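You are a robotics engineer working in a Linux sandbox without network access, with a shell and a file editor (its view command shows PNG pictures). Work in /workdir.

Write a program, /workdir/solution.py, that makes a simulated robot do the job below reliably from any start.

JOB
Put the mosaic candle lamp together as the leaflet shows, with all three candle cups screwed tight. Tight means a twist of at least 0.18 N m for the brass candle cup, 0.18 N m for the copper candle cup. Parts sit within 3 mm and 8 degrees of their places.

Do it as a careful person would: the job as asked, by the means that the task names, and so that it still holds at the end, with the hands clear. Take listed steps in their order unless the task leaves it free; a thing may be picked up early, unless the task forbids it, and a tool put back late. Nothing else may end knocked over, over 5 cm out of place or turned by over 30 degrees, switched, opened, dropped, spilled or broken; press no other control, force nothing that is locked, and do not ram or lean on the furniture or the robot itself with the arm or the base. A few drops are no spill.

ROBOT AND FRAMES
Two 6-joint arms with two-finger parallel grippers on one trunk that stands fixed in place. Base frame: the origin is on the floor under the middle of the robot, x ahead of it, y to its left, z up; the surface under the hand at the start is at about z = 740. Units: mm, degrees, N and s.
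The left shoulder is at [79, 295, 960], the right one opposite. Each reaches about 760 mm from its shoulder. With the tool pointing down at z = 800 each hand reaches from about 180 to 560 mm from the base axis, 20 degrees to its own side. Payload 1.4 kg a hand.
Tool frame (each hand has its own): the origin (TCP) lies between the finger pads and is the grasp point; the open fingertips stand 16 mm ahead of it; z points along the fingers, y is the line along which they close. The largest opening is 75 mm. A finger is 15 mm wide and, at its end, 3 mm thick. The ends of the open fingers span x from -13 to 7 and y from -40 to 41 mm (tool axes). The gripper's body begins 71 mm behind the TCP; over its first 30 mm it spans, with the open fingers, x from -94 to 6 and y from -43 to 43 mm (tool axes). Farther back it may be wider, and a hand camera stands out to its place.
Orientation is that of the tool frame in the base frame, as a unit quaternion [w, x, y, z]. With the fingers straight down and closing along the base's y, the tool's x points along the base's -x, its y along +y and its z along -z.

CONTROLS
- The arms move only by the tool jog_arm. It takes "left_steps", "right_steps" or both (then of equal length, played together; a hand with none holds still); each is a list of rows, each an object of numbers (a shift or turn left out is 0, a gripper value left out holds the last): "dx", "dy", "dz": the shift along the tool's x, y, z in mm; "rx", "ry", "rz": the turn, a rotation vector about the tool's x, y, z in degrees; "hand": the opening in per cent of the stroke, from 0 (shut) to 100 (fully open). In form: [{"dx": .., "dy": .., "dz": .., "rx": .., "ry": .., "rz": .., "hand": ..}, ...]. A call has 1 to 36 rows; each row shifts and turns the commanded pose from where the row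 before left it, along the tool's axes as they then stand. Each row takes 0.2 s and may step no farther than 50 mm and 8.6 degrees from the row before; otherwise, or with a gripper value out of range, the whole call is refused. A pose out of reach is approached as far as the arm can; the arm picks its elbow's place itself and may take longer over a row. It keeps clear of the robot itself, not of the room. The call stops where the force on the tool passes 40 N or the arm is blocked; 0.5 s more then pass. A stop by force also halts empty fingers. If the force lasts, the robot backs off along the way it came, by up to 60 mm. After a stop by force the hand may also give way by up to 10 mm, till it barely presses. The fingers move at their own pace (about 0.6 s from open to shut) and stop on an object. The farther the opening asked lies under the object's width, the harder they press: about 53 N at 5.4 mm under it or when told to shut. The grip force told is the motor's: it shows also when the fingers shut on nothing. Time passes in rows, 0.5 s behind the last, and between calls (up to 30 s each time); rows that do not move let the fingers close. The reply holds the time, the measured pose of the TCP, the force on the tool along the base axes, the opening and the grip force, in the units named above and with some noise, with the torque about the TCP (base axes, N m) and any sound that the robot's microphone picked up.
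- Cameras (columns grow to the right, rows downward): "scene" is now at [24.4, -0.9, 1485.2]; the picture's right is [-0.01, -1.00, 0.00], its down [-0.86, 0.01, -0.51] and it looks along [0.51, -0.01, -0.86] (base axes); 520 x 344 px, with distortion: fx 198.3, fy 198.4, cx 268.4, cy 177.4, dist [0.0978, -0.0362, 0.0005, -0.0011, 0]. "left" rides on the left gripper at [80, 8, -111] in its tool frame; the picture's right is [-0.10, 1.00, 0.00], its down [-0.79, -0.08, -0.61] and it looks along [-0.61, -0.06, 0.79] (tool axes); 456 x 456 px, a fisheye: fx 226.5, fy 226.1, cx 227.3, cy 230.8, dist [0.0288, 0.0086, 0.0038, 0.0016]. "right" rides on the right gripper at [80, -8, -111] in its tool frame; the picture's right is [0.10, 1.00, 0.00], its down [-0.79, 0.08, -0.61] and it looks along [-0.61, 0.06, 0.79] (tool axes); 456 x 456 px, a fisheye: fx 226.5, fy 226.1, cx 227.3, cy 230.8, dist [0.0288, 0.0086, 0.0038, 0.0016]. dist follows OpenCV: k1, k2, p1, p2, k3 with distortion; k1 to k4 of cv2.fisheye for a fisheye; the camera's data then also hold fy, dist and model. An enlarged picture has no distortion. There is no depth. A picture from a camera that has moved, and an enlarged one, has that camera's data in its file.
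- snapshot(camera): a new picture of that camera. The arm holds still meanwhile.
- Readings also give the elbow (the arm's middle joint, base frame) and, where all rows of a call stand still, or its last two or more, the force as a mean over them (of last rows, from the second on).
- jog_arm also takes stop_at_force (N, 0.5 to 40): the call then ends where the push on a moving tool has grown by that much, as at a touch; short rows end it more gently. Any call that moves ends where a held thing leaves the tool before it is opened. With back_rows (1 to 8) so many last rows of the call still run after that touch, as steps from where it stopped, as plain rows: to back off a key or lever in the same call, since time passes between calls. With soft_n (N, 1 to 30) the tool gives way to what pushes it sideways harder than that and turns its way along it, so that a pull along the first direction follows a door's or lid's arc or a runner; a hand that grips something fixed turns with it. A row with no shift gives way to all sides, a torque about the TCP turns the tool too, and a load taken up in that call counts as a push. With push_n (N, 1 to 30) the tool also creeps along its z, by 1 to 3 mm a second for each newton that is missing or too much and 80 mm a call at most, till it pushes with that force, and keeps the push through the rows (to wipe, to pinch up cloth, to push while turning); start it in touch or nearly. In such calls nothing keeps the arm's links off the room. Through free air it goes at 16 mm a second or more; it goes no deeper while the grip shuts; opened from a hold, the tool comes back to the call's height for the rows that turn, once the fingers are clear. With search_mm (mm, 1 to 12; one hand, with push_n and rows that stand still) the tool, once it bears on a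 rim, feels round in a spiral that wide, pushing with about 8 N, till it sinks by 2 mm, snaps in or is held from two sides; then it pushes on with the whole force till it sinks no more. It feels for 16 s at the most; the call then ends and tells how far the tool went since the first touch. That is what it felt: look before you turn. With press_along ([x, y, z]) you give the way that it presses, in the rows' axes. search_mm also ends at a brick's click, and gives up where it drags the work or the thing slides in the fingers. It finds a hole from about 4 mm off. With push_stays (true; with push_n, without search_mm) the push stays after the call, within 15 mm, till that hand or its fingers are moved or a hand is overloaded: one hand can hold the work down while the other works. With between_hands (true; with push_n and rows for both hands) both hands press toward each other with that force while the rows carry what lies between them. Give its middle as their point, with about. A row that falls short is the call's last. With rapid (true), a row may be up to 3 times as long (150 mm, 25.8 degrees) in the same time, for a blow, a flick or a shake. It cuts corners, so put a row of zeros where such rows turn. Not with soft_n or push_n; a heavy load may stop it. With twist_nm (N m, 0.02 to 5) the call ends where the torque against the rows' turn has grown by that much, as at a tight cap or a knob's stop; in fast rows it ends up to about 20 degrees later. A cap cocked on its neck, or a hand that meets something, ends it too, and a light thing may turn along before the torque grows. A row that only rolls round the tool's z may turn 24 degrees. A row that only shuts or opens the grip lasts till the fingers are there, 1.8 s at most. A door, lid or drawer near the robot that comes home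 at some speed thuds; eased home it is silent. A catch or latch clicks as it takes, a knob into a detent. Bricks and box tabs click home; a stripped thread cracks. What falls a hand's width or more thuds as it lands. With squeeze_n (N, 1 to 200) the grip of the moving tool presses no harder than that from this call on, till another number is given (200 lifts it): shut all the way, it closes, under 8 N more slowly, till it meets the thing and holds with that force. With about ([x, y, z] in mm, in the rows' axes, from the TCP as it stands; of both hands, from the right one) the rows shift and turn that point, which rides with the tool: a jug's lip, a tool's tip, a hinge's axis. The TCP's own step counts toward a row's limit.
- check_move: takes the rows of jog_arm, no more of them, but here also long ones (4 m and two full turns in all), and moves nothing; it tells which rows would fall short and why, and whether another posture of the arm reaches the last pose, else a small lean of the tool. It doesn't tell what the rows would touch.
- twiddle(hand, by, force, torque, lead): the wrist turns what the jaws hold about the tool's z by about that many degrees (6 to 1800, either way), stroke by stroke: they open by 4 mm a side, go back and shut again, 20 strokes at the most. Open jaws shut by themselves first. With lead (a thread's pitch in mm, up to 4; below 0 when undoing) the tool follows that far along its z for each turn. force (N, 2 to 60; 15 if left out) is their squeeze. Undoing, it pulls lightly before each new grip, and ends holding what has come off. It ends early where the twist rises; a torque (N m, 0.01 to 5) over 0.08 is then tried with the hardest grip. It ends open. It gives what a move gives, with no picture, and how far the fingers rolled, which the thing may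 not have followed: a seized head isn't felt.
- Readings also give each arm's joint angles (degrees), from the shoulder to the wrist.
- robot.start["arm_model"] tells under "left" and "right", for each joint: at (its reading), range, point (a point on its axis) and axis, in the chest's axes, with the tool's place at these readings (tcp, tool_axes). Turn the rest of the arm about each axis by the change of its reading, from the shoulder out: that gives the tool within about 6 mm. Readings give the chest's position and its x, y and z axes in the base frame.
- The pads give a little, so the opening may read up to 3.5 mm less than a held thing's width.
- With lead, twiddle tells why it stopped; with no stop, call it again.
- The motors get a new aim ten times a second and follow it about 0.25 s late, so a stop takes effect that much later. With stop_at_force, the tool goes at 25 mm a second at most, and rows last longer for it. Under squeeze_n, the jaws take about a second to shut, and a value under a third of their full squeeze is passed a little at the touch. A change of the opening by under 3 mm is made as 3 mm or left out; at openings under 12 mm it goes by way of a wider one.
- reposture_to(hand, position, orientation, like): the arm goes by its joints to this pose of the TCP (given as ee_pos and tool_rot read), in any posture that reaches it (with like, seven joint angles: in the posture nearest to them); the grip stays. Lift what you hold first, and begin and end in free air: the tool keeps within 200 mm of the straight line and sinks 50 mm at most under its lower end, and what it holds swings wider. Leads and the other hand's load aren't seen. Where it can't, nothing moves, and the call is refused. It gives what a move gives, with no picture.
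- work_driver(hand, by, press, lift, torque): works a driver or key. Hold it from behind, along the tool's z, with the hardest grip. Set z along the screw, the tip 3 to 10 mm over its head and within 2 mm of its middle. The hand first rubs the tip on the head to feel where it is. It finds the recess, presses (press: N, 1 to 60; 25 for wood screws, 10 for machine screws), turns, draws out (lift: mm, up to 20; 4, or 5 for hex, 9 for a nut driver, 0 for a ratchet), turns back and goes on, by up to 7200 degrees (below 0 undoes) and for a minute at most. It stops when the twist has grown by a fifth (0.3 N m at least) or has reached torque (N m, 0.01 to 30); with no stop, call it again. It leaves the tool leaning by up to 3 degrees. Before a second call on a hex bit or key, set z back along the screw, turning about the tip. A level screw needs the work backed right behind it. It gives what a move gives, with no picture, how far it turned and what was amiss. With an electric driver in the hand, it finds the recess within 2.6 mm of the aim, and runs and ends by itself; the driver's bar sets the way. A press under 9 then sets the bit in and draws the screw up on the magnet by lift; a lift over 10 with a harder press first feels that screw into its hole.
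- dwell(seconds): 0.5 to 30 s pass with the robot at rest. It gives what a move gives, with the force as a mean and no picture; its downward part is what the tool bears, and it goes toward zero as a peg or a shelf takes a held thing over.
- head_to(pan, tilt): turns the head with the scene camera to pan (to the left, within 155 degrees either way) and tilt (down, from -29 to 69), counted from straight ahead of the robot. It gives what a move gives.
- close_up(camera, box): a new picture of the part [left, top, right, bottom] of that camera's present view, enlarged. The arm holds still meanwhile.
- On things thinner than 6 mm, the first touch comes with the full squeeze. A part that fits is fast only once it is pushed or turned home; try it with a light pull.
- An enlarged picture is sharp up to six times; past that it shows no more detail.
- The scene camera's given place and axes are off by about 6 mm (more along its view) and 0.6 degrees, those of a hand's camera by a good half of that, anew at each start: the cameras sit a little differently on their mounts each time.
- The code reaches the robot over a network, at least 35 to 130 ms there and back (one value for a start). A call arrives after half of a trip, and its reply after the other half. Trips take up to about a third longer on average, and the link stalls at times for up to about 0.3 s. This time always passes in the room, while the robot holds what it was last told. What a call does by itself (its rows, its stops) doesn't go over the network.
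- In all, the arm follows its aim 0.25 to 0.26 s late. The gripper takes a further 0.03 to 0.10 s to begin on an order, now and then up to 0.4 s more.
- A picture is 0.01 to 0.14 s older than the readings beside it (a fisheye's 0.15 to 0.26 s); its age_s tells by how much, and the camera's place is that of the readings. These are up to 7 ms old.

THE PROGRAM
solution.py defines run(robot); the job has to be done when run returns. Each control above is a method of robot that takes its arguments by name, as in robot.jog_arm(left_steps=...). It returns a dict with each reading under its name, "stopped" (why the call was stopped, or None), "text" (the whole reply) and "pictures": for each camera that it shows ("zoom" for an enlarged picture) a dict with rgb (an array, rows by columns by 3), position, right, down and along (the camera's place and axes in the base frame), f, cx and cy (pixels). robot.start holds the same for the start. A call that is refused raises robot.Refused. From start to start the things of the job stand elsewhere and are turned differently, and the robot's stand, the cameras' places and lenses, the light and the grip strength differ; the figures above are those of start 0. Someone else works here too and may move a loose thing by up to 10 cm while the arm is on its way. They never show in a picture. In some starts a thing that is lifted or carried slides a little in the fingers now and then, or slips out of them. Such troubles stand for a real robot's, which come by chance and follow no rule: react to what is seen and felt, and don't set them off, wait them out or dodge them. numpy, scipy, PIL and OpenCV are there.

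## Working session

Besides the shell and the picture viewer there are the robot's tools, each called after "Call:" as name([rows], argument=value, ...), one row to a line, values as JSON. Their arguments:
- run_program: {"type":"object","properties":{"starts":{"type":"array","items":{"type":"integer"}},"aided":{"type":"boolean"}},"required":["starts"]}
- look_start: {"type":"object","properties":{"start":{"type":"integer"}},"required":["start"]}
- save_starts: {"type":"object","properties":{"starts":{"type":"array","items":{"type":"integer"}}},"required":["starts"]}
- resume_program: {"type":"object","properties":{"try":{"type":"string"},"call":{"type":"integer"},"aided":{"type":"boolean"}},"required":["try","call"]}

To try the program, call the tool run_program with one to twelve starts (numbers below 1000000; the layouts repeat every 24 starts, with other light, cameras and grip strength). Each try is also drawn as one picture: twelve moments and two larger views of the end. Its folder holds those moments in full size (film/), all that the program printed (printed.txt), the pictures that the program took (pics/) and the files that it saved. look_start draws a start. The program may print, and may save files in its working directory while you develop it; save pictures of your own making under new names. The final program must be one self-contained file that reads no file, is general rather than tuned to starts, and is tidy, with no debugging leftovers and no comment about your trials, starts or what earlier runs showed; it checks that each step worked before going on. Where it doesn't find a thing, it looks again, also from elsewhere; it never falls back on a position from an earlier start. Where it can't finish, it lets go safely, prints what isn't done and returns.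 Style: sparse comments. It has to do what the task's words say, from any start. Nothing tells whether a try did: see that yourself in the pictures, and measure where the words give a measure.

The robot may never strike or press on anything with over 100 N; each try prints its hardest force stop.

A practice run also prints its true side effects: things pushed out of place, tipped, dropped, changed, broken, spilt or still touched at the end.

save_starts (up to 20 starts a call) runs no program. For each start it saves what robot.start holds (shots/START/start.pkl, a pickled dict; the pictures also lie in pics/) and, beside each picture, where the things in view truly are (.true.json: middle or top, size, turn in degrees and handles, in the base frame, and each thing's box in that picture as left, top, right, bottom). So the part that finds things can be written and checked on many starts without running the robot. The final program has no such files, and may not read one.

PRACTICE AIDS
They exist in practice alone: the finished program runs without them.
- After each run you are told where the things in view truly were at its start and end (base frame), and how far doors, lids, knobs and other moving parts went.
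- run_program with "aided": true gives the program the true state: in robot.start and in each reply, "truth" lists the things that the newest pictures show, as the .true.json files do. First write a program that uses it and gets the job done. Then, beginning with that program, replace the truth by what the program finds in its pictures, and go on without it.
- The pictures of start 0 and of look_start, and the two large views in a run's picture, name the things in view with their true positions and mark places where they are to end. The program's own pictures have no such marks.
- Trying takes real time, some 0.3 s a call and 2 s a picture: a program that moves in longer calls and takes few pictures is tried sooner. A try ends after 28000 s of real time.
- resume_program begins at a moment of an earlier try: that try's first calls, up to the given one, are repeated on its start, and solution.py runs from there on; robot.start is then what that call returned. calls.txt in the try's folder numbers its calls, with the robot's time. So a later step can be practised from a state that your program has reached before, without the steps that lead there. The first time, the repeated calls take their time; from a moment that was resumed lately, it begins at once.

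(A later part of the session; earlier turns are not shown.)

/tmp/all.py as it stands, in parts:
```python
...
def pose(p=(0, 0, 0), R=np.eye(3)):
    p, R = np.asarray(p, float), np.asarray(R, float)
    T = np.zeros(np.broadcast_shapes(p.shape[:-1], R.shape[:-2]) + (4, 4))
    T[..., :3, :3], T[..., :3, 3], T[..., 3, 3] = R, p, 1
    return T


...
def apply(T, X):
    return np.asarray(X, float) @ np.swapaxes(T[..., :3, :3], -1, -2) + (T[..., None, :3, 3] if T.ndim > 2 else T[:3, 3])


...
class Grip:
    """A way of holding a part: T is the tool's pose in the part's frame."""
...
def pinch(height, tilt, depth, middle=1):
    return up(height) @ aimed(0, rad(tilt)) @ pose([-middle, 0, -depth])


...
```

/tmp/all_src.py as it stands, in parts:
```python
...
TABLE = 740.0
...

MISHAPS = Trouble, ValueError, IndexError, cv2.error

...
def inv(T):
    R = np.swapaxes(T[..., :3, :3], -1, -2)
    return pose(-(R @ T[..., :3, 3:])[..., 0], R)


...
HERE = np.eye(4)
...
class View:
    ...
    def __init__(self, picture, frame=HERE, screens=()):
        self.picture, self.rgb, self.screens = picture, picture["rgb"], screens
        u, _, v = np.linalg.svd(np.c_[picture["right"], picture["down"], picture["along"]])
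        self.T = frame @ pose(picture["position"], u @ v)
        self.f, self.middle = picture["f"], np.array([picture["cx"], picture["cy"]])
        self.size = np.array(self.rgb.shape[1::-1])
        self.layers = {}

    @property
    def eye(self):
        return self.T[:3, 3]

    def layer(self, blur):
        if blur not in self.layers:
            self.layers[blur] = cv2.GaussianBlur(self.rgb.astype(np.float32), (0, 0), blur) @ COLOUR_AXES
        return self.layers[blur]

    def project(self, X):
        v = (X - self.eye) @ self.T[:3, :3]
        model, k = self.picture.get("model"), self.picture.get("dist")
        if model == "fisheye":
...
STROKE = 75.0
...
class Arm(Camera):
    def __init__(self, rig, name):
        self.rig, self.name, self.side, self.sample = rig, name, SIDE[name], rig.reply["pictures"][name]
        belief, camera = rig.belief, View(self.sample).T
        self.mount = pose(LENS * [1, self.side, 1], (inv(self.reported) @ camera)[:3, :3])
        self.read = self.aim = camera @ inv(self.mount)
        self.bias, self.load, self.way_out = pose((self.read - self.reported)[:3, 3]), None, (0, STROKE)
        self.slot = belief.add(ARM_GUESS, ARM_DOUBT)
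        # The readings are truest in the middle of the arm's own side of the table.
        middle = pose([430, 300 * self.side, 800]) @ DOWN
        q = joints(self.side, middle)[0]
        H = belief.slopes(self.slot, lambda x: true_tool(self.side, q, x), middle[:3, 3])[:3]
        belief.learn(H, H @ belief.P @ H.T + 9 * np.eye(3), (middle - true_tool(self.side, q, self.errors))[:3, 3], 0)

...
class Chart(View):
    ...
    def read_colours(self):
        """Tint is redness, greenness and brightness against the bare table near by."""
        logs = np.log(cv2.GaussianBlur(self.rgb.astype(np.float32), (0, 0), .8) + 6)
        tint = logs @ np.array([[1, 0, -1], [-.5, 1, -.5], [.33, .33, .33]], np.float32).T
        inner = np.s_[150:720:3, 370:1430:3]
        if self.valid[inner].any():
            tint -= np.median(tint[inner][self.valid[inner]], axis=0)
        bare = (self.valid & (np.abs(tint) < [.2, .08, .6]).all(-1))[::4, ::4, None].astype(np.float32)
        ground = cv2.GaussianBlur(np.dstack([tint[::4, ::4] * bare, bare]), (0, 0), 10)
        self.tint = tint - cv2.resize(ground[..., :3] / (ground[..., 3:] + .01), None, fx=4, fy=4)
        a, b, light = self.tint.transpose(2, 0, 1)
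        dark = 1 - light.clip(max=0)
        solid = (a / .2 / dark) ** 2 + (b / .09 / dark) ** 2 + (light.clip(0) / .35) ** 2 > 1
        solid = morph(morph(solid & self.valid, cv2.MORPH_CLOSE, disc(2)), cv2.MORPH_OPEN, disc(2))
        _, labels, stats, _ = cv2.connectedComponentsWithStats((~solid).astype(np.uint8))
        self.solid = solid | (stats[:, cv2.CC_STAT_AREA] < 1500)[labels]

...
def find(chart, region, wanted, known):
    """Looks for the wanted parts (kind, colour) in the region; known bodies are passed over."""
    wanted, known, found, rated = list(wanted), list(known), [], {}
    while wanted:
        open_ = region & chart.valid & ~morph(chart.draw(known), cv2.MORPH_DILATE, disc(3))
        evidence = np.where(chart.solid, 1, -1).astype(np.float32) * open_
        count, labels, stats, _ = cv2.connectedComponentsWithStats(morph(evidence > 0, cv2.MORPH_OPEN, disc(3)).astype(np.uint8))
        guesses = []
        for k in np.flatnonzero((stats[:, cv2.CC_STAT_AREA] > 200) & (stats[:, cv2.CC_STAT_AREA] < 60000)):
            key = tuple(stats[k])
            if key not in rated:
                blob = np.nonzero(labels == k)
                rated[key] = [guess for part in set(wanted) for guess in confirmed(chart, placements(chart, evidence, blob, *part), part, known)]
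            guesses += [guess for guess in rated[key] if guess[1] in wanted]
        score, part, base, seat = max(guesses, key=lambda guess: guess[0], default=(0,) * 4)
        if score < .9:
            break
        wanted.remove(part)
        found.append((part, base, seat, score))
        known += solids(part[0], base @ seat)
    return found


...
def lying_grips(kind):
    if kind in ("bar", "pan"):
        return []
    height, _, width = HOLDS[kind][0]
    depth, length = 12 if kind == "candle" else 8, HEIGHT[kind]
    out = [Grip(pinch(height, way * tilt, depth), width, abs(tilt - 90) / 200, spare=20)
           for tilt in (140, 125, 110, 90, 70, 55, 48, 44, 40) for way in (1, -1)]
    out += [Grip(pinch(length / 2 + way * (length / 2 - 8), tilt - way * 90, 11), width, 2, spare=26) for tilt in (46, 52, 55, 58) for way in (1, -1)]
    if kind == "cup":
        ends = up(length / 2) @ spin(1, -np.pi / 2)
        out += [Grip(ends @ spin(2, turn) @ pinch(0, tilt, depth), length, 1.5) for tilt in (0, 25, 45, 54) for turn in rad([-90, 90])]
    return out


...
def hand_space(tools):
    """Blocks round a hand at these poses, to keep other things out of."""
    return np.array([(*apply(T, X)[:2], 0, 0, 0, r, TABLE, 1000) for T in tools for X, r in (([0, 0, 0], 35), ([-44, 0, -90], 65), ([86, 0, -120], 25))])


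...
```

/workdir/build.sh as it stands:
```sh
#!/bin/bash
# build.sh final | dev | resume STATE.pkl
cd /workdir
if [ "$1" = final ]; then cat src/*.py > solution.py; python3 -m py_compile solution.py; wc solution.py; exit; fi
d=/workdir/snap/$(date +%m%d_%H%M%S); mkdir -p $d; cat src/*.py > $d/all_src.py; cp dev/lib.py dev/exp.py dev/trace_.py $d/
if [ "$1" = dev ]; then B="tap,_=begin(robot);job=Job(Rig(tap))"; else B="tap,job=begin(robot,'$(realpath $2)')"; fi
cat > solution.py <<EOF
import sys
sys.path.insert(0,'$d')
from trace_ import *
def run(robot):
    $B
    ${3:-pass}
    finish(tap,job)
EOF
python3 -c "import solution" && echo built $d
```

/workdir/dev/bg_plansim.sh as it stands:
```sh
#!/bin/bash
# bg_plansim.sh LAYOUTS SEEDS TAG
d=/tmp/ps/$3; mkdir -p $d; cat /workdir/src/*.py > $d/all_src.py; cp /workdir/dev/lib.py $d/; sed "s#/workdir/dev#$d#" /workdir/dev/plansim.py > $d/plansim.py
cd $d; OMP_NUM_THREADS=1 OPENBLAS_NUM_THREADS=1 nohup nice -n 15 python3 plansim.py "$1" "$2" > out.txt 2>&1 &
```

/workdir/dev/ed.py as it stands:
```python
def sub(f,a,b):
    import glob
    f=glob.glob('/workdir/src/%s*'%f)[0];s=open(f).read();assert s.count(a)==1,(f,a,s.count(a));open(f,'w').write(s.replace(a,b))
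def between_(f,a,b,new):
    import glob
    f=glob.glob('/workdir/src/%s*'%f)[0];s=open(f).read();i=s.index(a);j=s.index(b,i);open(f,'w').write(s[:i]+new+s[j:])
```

```bash
cd /workdir; python3 - <<'E'
import sys;sys.path.insert(0,'dev')
from ed import *
sub('30','''
    @property
    def cov(self):
        return np.linalg.inv(self.info + self.prior)
''','')
sub('62','count, labels, stats, _ = cv2','_, labels, stats, _ = cv2')
sub('10','MISHAPS = Trouble, ValueError, IndexError, cv2.error','MISHAPS = Trouble, ValueError, IndexError, RuntimeError, cv2.error')
sub('50','''        self.bias, self.load, self.way_out = pose((self.read - self.reported)[:3, 3]), None, (0, STROKE)
''','''        self.bias, self.slack, self.way_out = pose((self.read - self.reported)[:3, 3]), HERE, (0, STROKE)
        self.load, self.width, self.picked_at, self.fumbles = None, 0, None, 0
''')
sub('70','''    out += [Grip(pinch(length / 2 + way * (length / 2 - 8), tilt - way * 90, 11), width, 2, spare=26) for tilt in (46, 52, 55, 58) for way in (1, -1)]''','''    out += [Grip(pinch(length / 2 + way * (length / 2 - 8), tilt - way * 90, 11), width, 2, spare=26)
            for tilt in (46, 52, 55, 58) for way in (1, -1)]''')
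sub('70','''    return np.array([(*apply(T, X)[:2], 0, 0, 0, r, TABLE, 1000) for T in tools for X, r in (([0, 0, 0], 35), ([-44, 0, -90], 65), ([86, 0, -120], 25))])''','''    return np.array([(*apply(T, X)[:2], 0, 0, 0, r, TABLE, 1000)
                     for T in tools for X, r in (([0, 0, 0], 35), ([-44, 0, -90], 65), ([86, 0, -120], 25))])''')
E
cat dev/smoke.py | head -30; python3 dev/smoke.py 035_start42 60 2>&1 | tail -3; dev/bg_plansim.sh "[8]+list(range(24))" "[1,2]" real2; ./build.sh dev
```

```text
"""Replays a run with the CURRENT source, as far as the calls agree in kind."""
import sys,re,glob,os,pickle
sys.path.insert(0,'/workdir/dev')
from lib import *
RUN=glob.glob('/workdir/runs/%s*'%sys.argv[1])[0]
src=open('/workdir/dev/replay.py').read()
exec(src[src.index('class End'):])
p,job=job_at(None,int(sys.argv[2]))
try: play(job)
except AssertionError as e: print('diverged',e,job.done)
end 61 End()
built /workdir/snap/1227_160411
```

Call:
run_program(starts=[1008,1009,1010,1011,1012,1013,1014,1015,1016,1017,1018,1031], aided=false)

```text
start 1008: the program ran to its end; ended at 2045 s after 1347 calls; force stops 0; side effects: none; picture: runs/037_start1008/film.png
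truly, at the start (base frame, mm): lamp foot middle [551.0, 66.0, 826.0], turned 158.0 degrees; brass bell middle [315.0, 102.0, 753.0], turned -36.0 degrees; painted ball middle [444.0, 223.0, 762.0], turned 76.0 degrees; arm bar middle [638.0, 380.0, 752.0], turned 91.0 degrees; brass column middle [314.0, -72.0, 762.0], turned -115.0 degrees; drip pan middle [412.0, 447.0, 746.0], turned 72.0 degrees; short candle middle [414.0, -78.0, 761.0], turned -155.0 degrees; blue mosaic shade middle [577.0, -92.0, 780.0], turned 2.0 degrees; drip pan middle [262.0, 261.0, 746.0], turned 96.0 degrees; short candle middle [423.0, 157.0, 761.0], turned -99.0 degrees; blue mosaic shade middle [693.0, -252.0, 780.0], turned -42.0 degrees; drip pan middle [567.0, 275.0, 746.0], turned -1.0 degrees; short candle middle [382.0, -320.0, 761.0], turned 63.0 degrees; red mosaic shade middle [491.0, -124.0, 780.0], turned -101.0 degrees; brass candle cup middle [672.0, -86.0, 754.0], turned 140.0 degrees; brass candle cup middle [673.0, -160.0, 754.0], turned 72.0 degrees
truly, at the end (base frame, mm): lamp foot middle [272.0, 23.0, 826.0], turned 158.0 degrees; brass bell middle [272.0, 22.0, 785.0], turned 180.0 degrees; painted ball middle [273.0, 23.0, 820.0], turned 37.0 degrees; arm bar middle [272.0, 23.0, 854.0], turned 68.0 degrees; brass column middle [272.0, 23.0, 876.0], turned -73.0 degrees; drip pan middle [308.0, 111.0, 860.0], turned -162.0 degrees; short candle middle [272.0, 23.0, 940.0], turned -127.0 degrees; blue mosaic shade middle [308.0, 110.0, 898.0], turned 51.0 degrees; drip pan middle [236.0, -64.0, 860.0], turned -67.0 degrees; short candle middle [308.0, 111.0, 895.0], turned -51.0 degrees; blue mosaic shade middle [236.0, -65.0, 898.0], turned 59.0 degrees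; drip pan middle [272.0, 23.0, 905.0], turned -54.0 degrees; short candle middle [236.0, -65.0, 895.0], turned 163.0 degrees; red mosaic shade middle [273.0, 23.0, 943.0], turned -132.0 degrees

start 1009: the program ran to its end; ended at 2244 s after 1475 calls; force stops 0; side effects: none; picture: runs/037_start1009/film.png
truly, at the start (base frame, mm): lamp foot middle [688.0, -194.0, 826.0], turned -141.0 degrees; brass bell middle [382.0, 365.0, 753.0], turned 95.0 degrees; painted ball middle [362.0, 15.0, 762.0], turned 30.0 degrees; arm bar middle [547.0, -4.0, 752.0], turned -161.0 degrees; brass column middle [503.0, -191.0, 762.0], turned 169.0 degrees; drip pan middle [571.0, 205.0, 746.0], turned -105.0 degrees; short candle middle [477.0, -248.0, 761.0], turned -159.0 degrees; blue mosaic shade middle [660.0, -363.0, 780.0], turned 51.0 degrees; drip pan middle [420.0, 148.0, 746.0], turned -40.0 degrees; short candle middle [656.0, 87.0, 761.0], turned -127.0 degrees; blue mosaic shade middle [333.0, -77.0, 780.0], turned -178.0 degrees; drip pan middle [536.0, 304.0, 746.0], turned 9.0 degrees; short candle middle [489.0, -509.0, 761.0], turned 160.0 degrees; red mosaic shade middle [548.0, -479.0, 780.0], turned -175.0 degrees; brass candle cup middle [530.0, -315.0, 754.0], turned 137.0 degrees; brass candle cup middle [489.0, -408.0, 754.0], turned 119.0 degrees
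truly, at the end (base frame, mm): lamp foot middle [286.0, -3.0, 826.0], turned -98.0 degrees; brass bell middle [286.0, -4.0, 785.0], turned 64.0 degrees; painted ball middle [286.0, -3.0, 820.0], turned 131.0 degrees; arm bar middle [286.0, -3.0, 854.0], turned 82.0 degrees; brass column middle [286.0, -3.0, 876.0], turned -97.0 degrees; drip pan middle [285.0, -3.0, 905.0], turned -110.0 degrees; short candle middle [285.0, -3.0, 940.0], turned -65.0 degrees; blue mosaic shade middle [299.0, 92.0, 898.0], turned -168.0 degrees; drip pan middle [271.0, -96.0, 860.0], turned -67.0 degrees; short candle middle [300.0, 92.0, 895.0], turned -155.0 degrees; blue mosaic shade middle [272.0, -95.0, 898.0], turned 84.0 degrees; drip pan middle [300.0, 91.0, 860.0], turned -19.0 degrees; short candle middle [272.0, -97.0, 895.0], turned -147.0 degrees; red mosaic shade middle [285.0, -2.0, 943.0], turned -91.0 degrees

start 1010: the program ran to its end; ended at 2109 s after 1437 calls; force stops 0; side effects: none; picture: runs/037_start1010/film.png
truly, at the start (base frame, mm): lamp foot middle [500.0, 30.0, 826.0], turned -90.0 degrees; brass bell middle [505.0, 331.0, 753.0], turned -79.0 degrees; painted ball middle [394.0, 214.0, 762.0], turned -8.0 degrees; arm bar middle [720.0, -1.0, 752.0], turned -165.0 degrees; brass column middle [709.0, 90.0, 762.0], turned -47.0 degrees; drip pan middle [555.0, 182.0, 746.0], turned 157.0 degrees; blue mosaic shade middle [343.0, -157.0, 780.0], turned -125.0 degrees; drip pan middle [309.0, 12.0, 746.0], turned -165.0 degrees; short candle middle [475.0, -345.0, 761.0], turned -171.0 degrees; blue mosaic shade middle [540.0, -201.0, 780.0], turned 1.0 degrees; drip pan middle [453.0, 428.0, 746.0], turned 7.0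 degrees; short candle middle [333.0, -57.0, 761.0], turned -169.0 degrees; red mosaic shade middle [614.0, -110.0, 780.0], turned 75.0 degrees; brass candle cup middle [382.0, -49.0, 754.0], turned 16.0 degrees; brass candle cup middle [735.0, -125.0, 754.0], turned 39.0 degrees; copper candle cup middle [543.0, -265.0, 754.0], turned 166.0 degrees
truly, at the end (base frame, mm): lamp foot middle [285.0, 55.0, 826.0], turned -104.0 degrees; brass bell middle [286.0, 55.0, 785.0], turned 81.0 degrees; painted ball middle [285.0, 55.0, 820.0], turned 168.0 degrees; arm bar middle [285.0, 55.0, 854.0], turned -105.0 degrees; brass column middle [285.0, 56.0, 876.0], turned -117.0 degrees; drip pan middle [286.0, 56.0, 905.0], turned 125.0 degrees; short candle middle [285.0, 55.0, 940.0], turned 94.0 degrees; blue mosaic shade middle [310.0, 146.0, 898.0], turned -161.0 degrees; drip pan middle [262.0, -36.0, 860.0], turned 174.0 degrees; short candle middle [261.0, -37.0, 895.0], turned -126.0 degrees; blue mosaic shade middle [263.0, -36.0, 898.0], turned 50.0 degrees; drip pan middle [309.0, 147.0, 860.0], turned 133.0 degrees; red mosaic shade middle [286.0, 57.0, 943.0], turned -155.0 degrees; brass candle cup middle [262.0, -37.0, 875.0], turned -110.0 degrees

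start 1011: the program ran to its end; ended at 2124 s after 1425 calls; force stops 0; side effects: none; picture: runs/037_start1011/film.png
truly, at the start (base frame, mm): lamp foot middle [365.0, 64.0, 826.0], turned -66.0 degrees; brass bell middle [394.0, -120.0, 753.0], turned 3.0 degrees; painted ball middle [577.0, 135.0, 762.0], turned -16.0 degrees; arm bar middle [420.0, 420.0, 752.0], turned 169.0 degrees; brass column middle [503.0, -72.0, 762.0], turned -124.0 degrees; drip pan middle [550.0, 303.0, 746.0], turned -149.0 degrees; short candle middle [649.0, -326.0, 761.0], turned -90.0 degrees; blue mosaic shade middle [686.0, -25.0, 780.0], turned 2.0 degrees; drip pan middle [447.0, 292.0, 746.0], turned 169.0 degrees; short candle middle [445.0, -370.0, 761.0], turned -3.0 degrees; blue mosaic shade middle [511.0, -233.0, 780.0], turned -2.0 degrees; drip pan middle [643.0, 308.0, 746.0], turned 176.0 degrees; short candle middle [495.0, 27.0, 761.0], turned -115.0 degrees; red mosaic shade middle [273.0, -326.0, 780.0], turned -57.0 degrees; brass candle cup middle [634.0, 45.0, 754.0], turned 88.0 degrees; brass candle cup middle [474.0, -143.0, 754.0], turned -166.0 degrees
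truly, at the end (base frame, mm): lamp foot middle [290.0, 4.0, 826.0], turned -94.0 degrees; brass bell middle [289.0, 4.0, 785.0], turned 16.0 degrees; painted ball middle [289.0, 4.0, 820.0], turned -51.0 degrees; arm bar middle [290.0, 4.0, 854.0], turned 83.0 degrees; brass column middle [290.0, 4.0, 876.0], turned -48.0 degrees; drip pan middle [289.0, 4.0, 905.0], turned 152.0 degrees; short candle middle [289.0, 4.0, 940.0], turned -14.0 degrees; blue mosaic shade middle [302.0, 97.0, 898.0], turned 71.0 degrees; drip pan middle [278.0, -91.0, 860.0], turned 47.0 degrees; short candle middle [278.0, -91.0, 895.0], turned 60.0 degrees; blue mosaic shade middle [279.0, -91.0, 898.0], turned 22.0 degrees; drip pan middle [301.0, 98.0, 860.0], turned 92.0 degrees; short candle middle [301.0, 98.0, 895.0], turned -121.0 degrees; red mosaic shade middle [290.0, 6.0, 943.0], turned -82.0 degrees; brass candle cup middle [301.0, 98.0, 875.0], turned -154.0 degrees; copper candle cup middle [290.0, 4.0, 920.0], turned -81.0 degrees

start 1012: the program ran to its end; ended at 2130 s after 1423 calls; force stops 0; side effects: none; picture: runs/037_start1012/film.png
truly, at the start (base frame, mm): lamp foot middle [475.0, -76.0, 826.0], turned 7.0 degrees; brass bell middle [286.0, 381.0, 753.0], turned -37.0 degrees; painted ball middle [568.0, 309.0, 762.0], turned -14.0 degrees; arm bar middle [710.0, 36.0, 752.0], turned -79.0 degrees; brass column middle [431.0, 185.0, 762.0], turned -44.0 degrees; drip pan middle [420.0, 457.0, 746.0], turned -134.0 degrees; short candle middle [371.0, 87.0, 761.0], turned 34.0 degrees; blue mosaic shade middle [287.0, 23.0, 780.0], turned 14.0 degrees; drip pan middle [225.0, 135.0, 746.0], turned 104.0 degrees; short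 candle middle [594.0, -22.0, 761.0], turned 44.0 degrees; blue mosaic shade middle [552.0, -259.0, 780.0], turned -91.0 degrees; drip pan middle [598.0, 448.0, 746.0], turned -12.0 degrees; short candle middle [406.0, -321.0, 761.0], turned -51.0 degrees; red mosaic shade middle [781.0, -153.0, 780.0], turned -112.0 degrees; brass candle cup middle [637.0, 39.0, 754.0], turned 118.0 degrees; brass candle cup middle [389.0, -215.0, 754.0], turned -69.0 degrees
truly, at the end (base frame, mm): lamp foot middle [289.0, -37.0, 826.0], turned 22.0 degrees; brass bell middle [290.0, -37.0, 785.0], turned -97.0 degrees; painted ball middle [289.0, -37.0, 820.0], turned -70.0 degrees; arm bar middle [290.0, -37.0, 854.0], turned -69.0 degrees; brass column middle [289.0, -36.0, 876.0], turned -51.0 degrees; drip pan middle [255.0, 52.0, 860.0], turned 179.0 degrees; short candle middle [256.0, 52.0, 895.0], turned 46.0 degrees; blue mosaic shade middle [256.0, 52.0, 898.0], turned -14.0 degrees; drip pan middle [324.0, -126.0, 860.0], turned 115.0 degrees; short candle middle [289.0, -37.0, 940.0], turned 25.0 degrees; blue mosaic shade middle [325.0, -126.0, 898.0], turned -70.0 degrees; drip pan middle [289.0, -36.0, 905.0], turned -42.0 degrees; short candle middle [323.0, -125.0, 895.0], turned 159.0 degrees; red mosaic shade middle [290.0, -35.0, 943.0], turned -89.0 degrees; brass candle cup middle [323.0, -125.0, 875.0], turned -5.0 degrees

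start 1013: the program ran to its end; ended at 2016 s after 1408 calls; force stops 0; side effects: none; picture: runs/037_start1013/film.png
truly, at the start (base frame, mm): lamp foot middle [643.0, -83.0, 826.0], turned 140.0 degrees; brass bell middle [494.0, -38.0, 753.0], turned 51.0 degrees; painted ball middle [503.0, 214.0, 762.0], turned 129.0 degrees; arm bar middle [633.0, 232.0, 752.0], turned -99.0 degrees; brass column middle [663.0, 65.0, 762.0], turned -56.0 degrees; drip pan middle [439.0, 449.0, 746.0], turned -52.0 degrees; short candle middle [436.0, 176.0, 761.0], turned 73.0 degrees; blue mosaic shade middle [287.0, -23.0, 780.0], turned 101.0 degrees; drip pan middle [325.0, 289.0, 746.0], turned 123.0 degrees; short candle middle [410.0, -246.0, 761.0], turned 7.0 degrees; blue mosaic shade middle [605.0, -402.0, 780.0], turned 60.0 degrees; drip pan middle [531.0, 98.0, 746.0], turned 149.0 degrees; short candle middle [491.0, -141.0, 761.0], turned 91.0 degrees; red mosaic shade middle [317.0, -204.0, 780.0], turned 174.0 degrees; brass candle cup middle [511.0, -316.0, 754.0], turned 18.0 degrees; brass candle cup middle [461.0, -196.0, 754.0], turned 167.0 degrees
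truly, at the end (base frame, mm): lamp foot middle [327.0, 35.0, 826.0], turned 94.0 degrees; brass bell middle [326.0, 36.0, 785.0], turned 90.0 degrees; painted ball middle [327.0, 36.0, 820.0], turned -119.0 degrees; arm bar middle [327.0, 35.0, 854.0], turned 93.0 degrees; brass column middle [327.0, 35.0, 876.0], turned -44.0 degrees; drip pan middle [323.0, 131.0, 860.0], turned -109.0 degrees; short candle middle [323.0, 131.0, 895.0], turned 98.0 degrees; blue mosaic shade middle [322.0, 131.0, 898.0], turned 120.0 degrees; drip pan middle [327.0, 35.0, 905.0], turned 157.0 degrees; short candle middle [333.0, -59.0, 895.0], turned 120.0 degrees; blue mosaic shade middle [334.0, -58.0, 898.0], turned 123.0 degrees; drip pan middle [333.0, -59.0, 860.0], turned 112.0 degrees; short candle middle [327.0, 35.0, 940.0], turned 45.0 degrees; red mosaic shade middle [328.0, 36.0, 943.0], turned -62.0 degrees; brass candle cup middle [322.0, 130.0, 875.0], turned 41.0 degrees; copper candle cup middle [327.0, 35.0, 920.0], turned 48.0 degrees

start 1014: the program ran to its end; ended at 1969 s after 1370 calls; force stops 0; side effects: none; picture: runs/037_start1014/film.png
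truly, at the start (base frame, mm): lamp foot middle [486.0, -92.0, 826.0], turned 1.0 degrees; brass bell middle [335.0, -97.0, 753.0], turned -1.0 degrees; painted ball middle [451.0, 141.0, 762.0], turned -153.0 degrees; arm bar middle [256.0, 271.0, 752.0], turned 114.0 degrees; brass column middle [444.0, 364.0, 762.0], turned -109.0 degrees; drip pan middle [500.0, 263.0, 746.0], turned -177.0 degrees; short candle middle [746.0, -141.0, 761.0], turned 73.0 degrees; blue mosaic shade middle [653.0, -181.0, 780.0], turned 141.0 degrees; drip pan middle [594.0, 143.0, 746.0], turned -33.0 degrees; short candle middle [479.0, 28.0, 761.0], turned -6.0 degrees; blue mosaic shade middle [662.0, -458.0, 780.0], turned 9.0 degrees; drip pan middle [595.0, 281.0, 746.0], turned -49.0 degrees; short candle middle [405.0, -313.0, 761.0], turned 113.0 degrees; red mosaic shade middle [477.0, -233.0, 780.0], turned -103.0 degrees; brass candle cup middle [269.0, -378.0, 754.0], turned -22.0 degrees; brass candle cup middle [568.0, -202.0, 754.0], turned -76.0 degrees
truly, at the end (base frame, mm): lamp foot middle [298.0, -1.0, 826.0], turned 27.0 degrees; brass bell middle [298.0, -1.0, 785.0], turned 91.0 degrees; painted ball middle [298.0, -2.0, 820.0], turned -180.0 degrees; arm bar middle [298.0, -1.0, 854.0], turned 117.0 degrees; brass column middle [298.0, -1.0, 876.0], turned -87.0 degrees; drip pan middle [298.0, -1.0, 905.0], turned -178.0 degrees; short candle middle [298.0, -1.0, 940.0], turned 160.0 degrees; blue mosaic shade middle [255.0, 84.0, 898.0], turned 178.0 degrees; drip pan middle [341.0, -86.0, 860.0], turned -28.0 degrees; short candle middle [256.0, 84.0, 895.0], turned -31.0 degrees; blue mosaic shade middle [341.0, -85.0, 898.0], turned 96.0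 degrees; drip pan middle [255.0, 83.0, 860.0], turned -102.0 degrees; short candle middle [341.0, -85.0, 895.0], turned -141.0 degrees; red mosaic shade middle [298.0, 0.0, 943.0], turned 6.0 degrees; brass candle cup middle [340.0, -86.0, 875.0], turned -18.0 degrees

start 1015: the program ran to its end; ended at 2049 s after 1371 calls; force stops 0; side effects: none; picture: runs/037_start1015/film.png
truly, at the start (base frame, mm): lamp foot middle [608.0, 52.0, 826.0], turned 92.0 degrees; brass bell middle [315.0, 121.0, 753.0], turned -108.0 degrees; painted ball middle [412.0, 220.0, 762.0], turned 43.0 degrees; arm bar middle [634.0, 290.0, 752.0], turned -86.0 degrees; brass column middle [438.0, -63.0, 762.0], turned 173.0 degrees; drip pan middle [333.0, 412.0, 746.0], turned 179.0 degrees; short candle middle [727.0, -59.0, 761.0], turned 37.0 degrees; blue mosaic shade middle [731.0, -167.0, 780.0], turned -2.0 degrees; drip pan middle [528.0, 315.0, 746.0], turned 10.0 degrees; short candle middle [409.0, -20.0, 761.0], turned 152.0 degrees; blue mosaic shade middle [306.0, -125.0, 780.0], turned 51.0 degrees; drip pan middle [514.0, 452.0, 746.0], turned 16.0 degrees; short candle middle [518.0, -245.0, 761.0], turned 134.0 degrees; red mosaic shade middle [624.0, -310.0, 780.0], turned -129.0 degrees; brass candle cup middle [446.0, 119.0, 754.0], turned 114.0 degrees; brass candle cup middle [547.0, -188.0, 754.0], turned 95.0 degrees
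truly, at the end (base frame, mm): lamp foot middle [308.0, 4.0, 826.0], turned 46.0 degrees; brass bell middle [309.0, 3.0, 785.0], turned -57.0 degrees; painted ball middle [308.0, 4.0, 820.0], turned -159.0 degrees; arm bar middle [308.0, 4.0, 854.0], turned 45.0 degrees; brass column middle [308.0, 4.0, 876.0], turned -139.0 degrees; drip pan middle [308.0, 4.0, 905.0], turned 93.0 degrees; short candle middle [308.0, 4.0, 940.0], turned -57.0 degrees; blue mosaic shade middle [241.0, -62.0, 898.0], turned 94.0 degrees; drip pan middle [242.0, -63.0, 860.0], turned -114.0 degrees; blue mosaic shade middle [377.0, 70.0, 898.0], turned 26.0 degrees; drip pan middle [376.0, 71.0, 860.0], turned -75.0 degrees; short candle middle [241.0, -63.0, 895.0], turned 129.0 degrees; red mosaic shade middle [309.0, 5.0, 943.0], turned -82.0 degrees; brass candle cup middle [241.0, -63.0, 875.0], turned -94.0 degrees; copper candle cup middle [308.0, 4.0, 920.0], turned -75.0 degrees

start 1016: the program ran to its end; ended at 2379 s after 1597 calls; force stops 0; side effects: none; picture: runs/037_start1016/film.png
truly, at the start (base frame, mm): lamp foot middle [686.0, -13.0, 826.0], turned -16.0 degrees; brass bell middle [422.0, -31.0, 753.0], turned -153.0 degrees; painted ball middle [543.0, 51.0, 762.0], turned -175.0 degrees; arm bar middle [641.0, 314.0, 752.0], turned -94.0 degrees; brass column middle [444.0, 195.0, 762.0], turned -169.0 degrees; drip pan middle [437.0, 339.0, 746.0], turned -122.0 degrees; short candle middle [444.0, 50.0, 761.0], turned -67.0 degrees; blue mosaic shade middle [406.0, -220.0, 780.0], turned -130.0 degrees; drip pan middle [549.0, 172.0, 746.0], turned -111.0 degrees; short candle middle [561.0, -101.0, 761.0], turned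 57.0 degrees; blue mosaic shade middle [283.0, -60.0, 780.0], turned -46.0 degrees; drip pan middle [309.0, 150.0, 746.0], turned 175.0 degrees; short candle middle [517.0, -380.0, 761.0], turned -1.0 degrees; red mosaic shade middle [387.0, -345.0, 780.0], turned 179.0 degrees; brass candle cup middle [406.0, 109.0, 754.0], turned 8.0 degrees; brass candle cup middle [495.0, -498.0, 754.0], turned -32.0 degrees
truly, at the end (base frame, mm): lamp foot middle [268.0, -7.0, 826.0], turned 2.0 degrees; brass bell middle [269.0, -7.0, 785.0], turned -27.0 degrees; painted ball middle [268.0, -7.0, 820.0], turned -148.0 degrees; arm bar middle [268.0, -7.0, 854.0], turned -89.0 degrees; brass column middle [268.0, -7.0, 876.0], turned 165.0 degrees; drip pan middle [266.0, 88.0, 860.0], turned -171.0 degrees; short candle middle [266.0, 88.0, 895.0], turned -127.0 degrees; blue mosaic shade middle [266.0, 89.0, 898.0], turned -99.0 degrees; drip pan middle [268.0, -7.0, 905.0], turned -106.0 degrees; short candle middle [269.0, -102.0, 895.0], turned 105.0 degrees; blue mosaic shade middle [271.0, -102.0, 898.0], turned 165.0 degrees; drip pan middle [270.0, -101.0, 860.0], turned -153.0 degrees; short candle middle [268.0, -7.0, 940.0], turned 70.0 degrees; red mosaic shade middle [270.0, -6.0, 943.0], turned -134.0 degrees

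start 1017: the program ran to its end; ended at 1968 s after 1342 calls; force stops 0; side effects: none; picture: runs/037_start1017/film.png
truly, at the start (base frame, mm): lamp foot middle [502.0, 68.0, 826.0], turned -92.0 degrees; brass bell middle [442.0, -106.0, 753.0], turned -115.0 degrees; painted ball middle [311.0, 68.0, 762.0], turned 147.0 degrees; arm bar middle [534.0, 197.0, 752.0], turned 169.0 degrees; brass column middle [615.0, -22.0, 762.0], turned 72.0 degrees; drip pan middle [395.0, 459.0, 746.0], turned 17.0 degrees; short candle middle [651.0, -258.0, 761.0], turned -99.0 degrees; blue mosaic shade middle [727.0, 59.0, 780.0], turned 43.0 degrees; drip pan middle [350.0, 216.0, 746.0], turned -129.0 degrees; short candle middle [576.0, -201.0, 761.0], turned -102.0 degrees; blue mosaic shade middle [727.0, -356.0, 780.0], turned -49.0 degrees; drip pan middle [566.0, 322.0, 746.0], turned -29.0 degrees; short candle middle [384.0, -197.0, 761.0], turned -85.0 degrees; red mosaic shade middle [704.0, -55.0, 780.0], turned -66.0 degrees; brass candle cup middle [629.0, -165.0, 754.0], turned 43.0 degrees; brass candle cup middle [356.0, -28.0, 754.0], turned -167.0 degrees
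truly, at the end (base frame, mm): lamp foot middle [290.0, 1.0, 826.0], turned -117.0 degrees; brass bell middle [290.0, 2.0, 785.0], turned 68.0 degrees; painted ball middle [291.0, 1.0, 820.0], turned 51.0 degrees; arm bar middle [290.0, 1.0, 854.0], turned 62.0 degrees; brass column middle [290.0, 1.0, 876.0], turned -147.0 degrees; drip pan middle [334.0, 85.0, 860.0], turned 154.0 degrees; short candle middle [246.0, -83.0, 895.0], turned 2.0 degrees; blue mosaic shade middle [334.0, 84.0, 898.0], turned 27.0 degrees; drip pan middle [246.0, -82.0, 860.0], turned 63.0 degrees; short candle middle [290.0, 1.0, 940.0], turned -74.0 degrees; blue mosaic shade middle [246.0, -83.0, 898.0], turned -44.0 degrees; drip pan middle [290.0, 2.0, 905.0], turned -104.0 degrees; red mosaic shade middle [291.0, 2.0, 943.0], turned 18.0 degrees; brass candle cup middle [334.0, 85.0, 875.0], turned 71.0 degrees

start 1018: the program ran to its end; ended at 2152 s after 1450 calls; force stops 0; side effects: none; picture: runs/037_start1018/film.png
truly, at the start (base frame, mm): lamp foot middle [507.0, 37.0, 826.0], turned -90.0 degrees; brass bell middle [391.0, 26.0, 753.0], turned 73.0 degrees; painted ball middle [525.0, 210.0, 762.0], turned -29.0 degrees; arm bar middle [546.0, 409.0, 752.0], turned -33.0 degrees; brass column middle [643.0, 185.0, 762.0], turned 26.0 degrees; drip pan middle [302.0, 27.0, 746.0], turned -174.0 degrees; short candle middle [382.0, -51.0, 761.0], turned 77.0 degrees; blue mosaic shade middle [577.0, -118.0, 780.0], turned 11.0 degrees; drip pan middle [667.0, 83.0, 746.0], turned -28.0 degrees; short candle middle [723.0, 10.0, 761.0], turned -120.0 degrees; blue mosaic shade middle [570.0, -225.0, 780.0], turned 83.0 degrees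; drip pan middle [320.0, 319.0, 746.0], turned 151.0 degrees; short candle middle [477.0, -178.0, 761.0], turned 12.0 degrees; red mosaic shade middle [509.0, -456.0, 780.0], turned 6.0 degrees; brass candle cup middle [650.0, -213.0, 754.0], turned 122.0 degrees; brass candle cup middle [492.0, -293.0, 754.0], turned -62.0 degrees
truly, at the end (base frame, mm): lamp foot middle [292.0, 55.0, 826.0], turned -90.0 degrees; brass bell middle [292.0, 55.0, 785.0], turned -28.0 degrees; painted ball middle [292.0, 54.0, 820.0], turned -57.0 degrees; arm bar middle [292.0, 55.0, 854.0], turned -91.0 degrees; brass column middle [292.0, 55.0, 876.0], turned -55.0 degrees; drip pan middle [292.0, 56.0, 905.0], turned 177.0 degrees; short candle middle [291.0, 55.0, 940.0], turned 108.0 degrees; blue mosaic shade middle [295.0, 150.0, 898.0], turned 25.0 degrees; drip pan middle [290.0, -40.0, 860.0], turned 132.0 degrees; short candle middle [294.0, 150.0, 895.0], turned -104.0 degrees; blue mosaic shade middle [290.0, -40.0, 898.0], turned 172.0 degrees; drip pan middle [294.0, 149.0, 860.0], turned 144.0 degrees; short candle middle [290.0, -40.0, 895.0], turned -153.0 degrees; red mosaic shade middle [293.0, 56.0, 943.0], turned 67.0 degrees; brass candle cup middle [290.0, -40.0, 875.0], turned -101.0 degrees; copper candle cup middle [292.0, 55.0, 920.0], turned 54.0 degrees

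start 1031: the program ran to its end; ended at 1972 s after 1438 calls; force stops 0; side effects: none; picture: runs/037_start1031/film.png
truly, at the start (base frame, mm): lamp foot middle [487.0, -252.0, 826.0], turned -130.0 degrees; brass bell middle [278.0, -206.0, 753.0], turned -159.0 degrees; painted ball middle [384.0, -119.0, 762.0], turned 148.0 degrees; arm bar middle [677.0, 10.0, 752.0], turned -43.0 degrees; brass column middle [643.0, -333.0, 762.0], turned 131.0 degrees; drip pan middle [724.0, 81.0, 746.0], turned -77.0 degrees; short candle middle [436.0, -708.0, 761.0], turned 21.0 degrees; blue mosaic shade middle [498.0, -488.0, 780.0], turned -29.0 degrees; drip pan middle [603.0, -170.0, 746.0], turned -120.0 degrees; short candle middle [189.0, -209.0, 761.0], turned 93.0 degrees; blue mosaic shade middle [334.0, -533.0, 780.0], turned 77.0 degrees; drip pan middle [451.0, 36.0, 746.0], turned -13.0 degrees; short candle middle [354.0, -447.0, 761.0], turned -167.0 degrees; red mosaic shade middle [331.0, -374.0, 780.0], turned 76.0 degrees; brass candle cup middle [174.0, -469.0, 754.0], turned 147.0 degrees; brass candle cup middle [247.0, -287.0, 754.0], turned -88.0 degrees
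truly, at the end (base frame, mm): lamp foot middle [304.0, -25.0, 826.0], turned -179.0 degrees; brass bell middle [303.0, -24.0, 785.0], turned 23.0 degrees; painted ball middle [304.0, -25.0, 820.0], turned -60.0 degrees; arm bar middle [304.0, -25.0, 854.0], turned 91.0 degrees; brass column middle [304.0, -25.0, 876.0], turned -140.0 degrees; drip pan middle [303.0, 70.0, 860.0], turned -81.0 degrees; short candle middle [305.0, -120.0, 895.0], turned 92.0 degrees; blue mosaic shade middle [304.0, 70.0, 898.0], turned 65.0 degrees; drip pan middle [305.0, -119.0, 860.0], turned -100.0 degrees; short candle middle [303.0, 70.0, 895.0], turned -76.0 degrees; blue mosaic shade middle [306.0, -119.0, 898.0], turned 109.0 degrees; drip pan middle [303.0, -24.0, 905.0], turned 74.0 degrees; short candle middle [304.0, -25.0, 940.0], turned -54.0 degrees; red mosaic shade middle [305.0, -24.0, 943.0], turned 158.0 degrees; brass candle cup middle [302.0, 70.0, 875.0], turned -162.0 degrees
```

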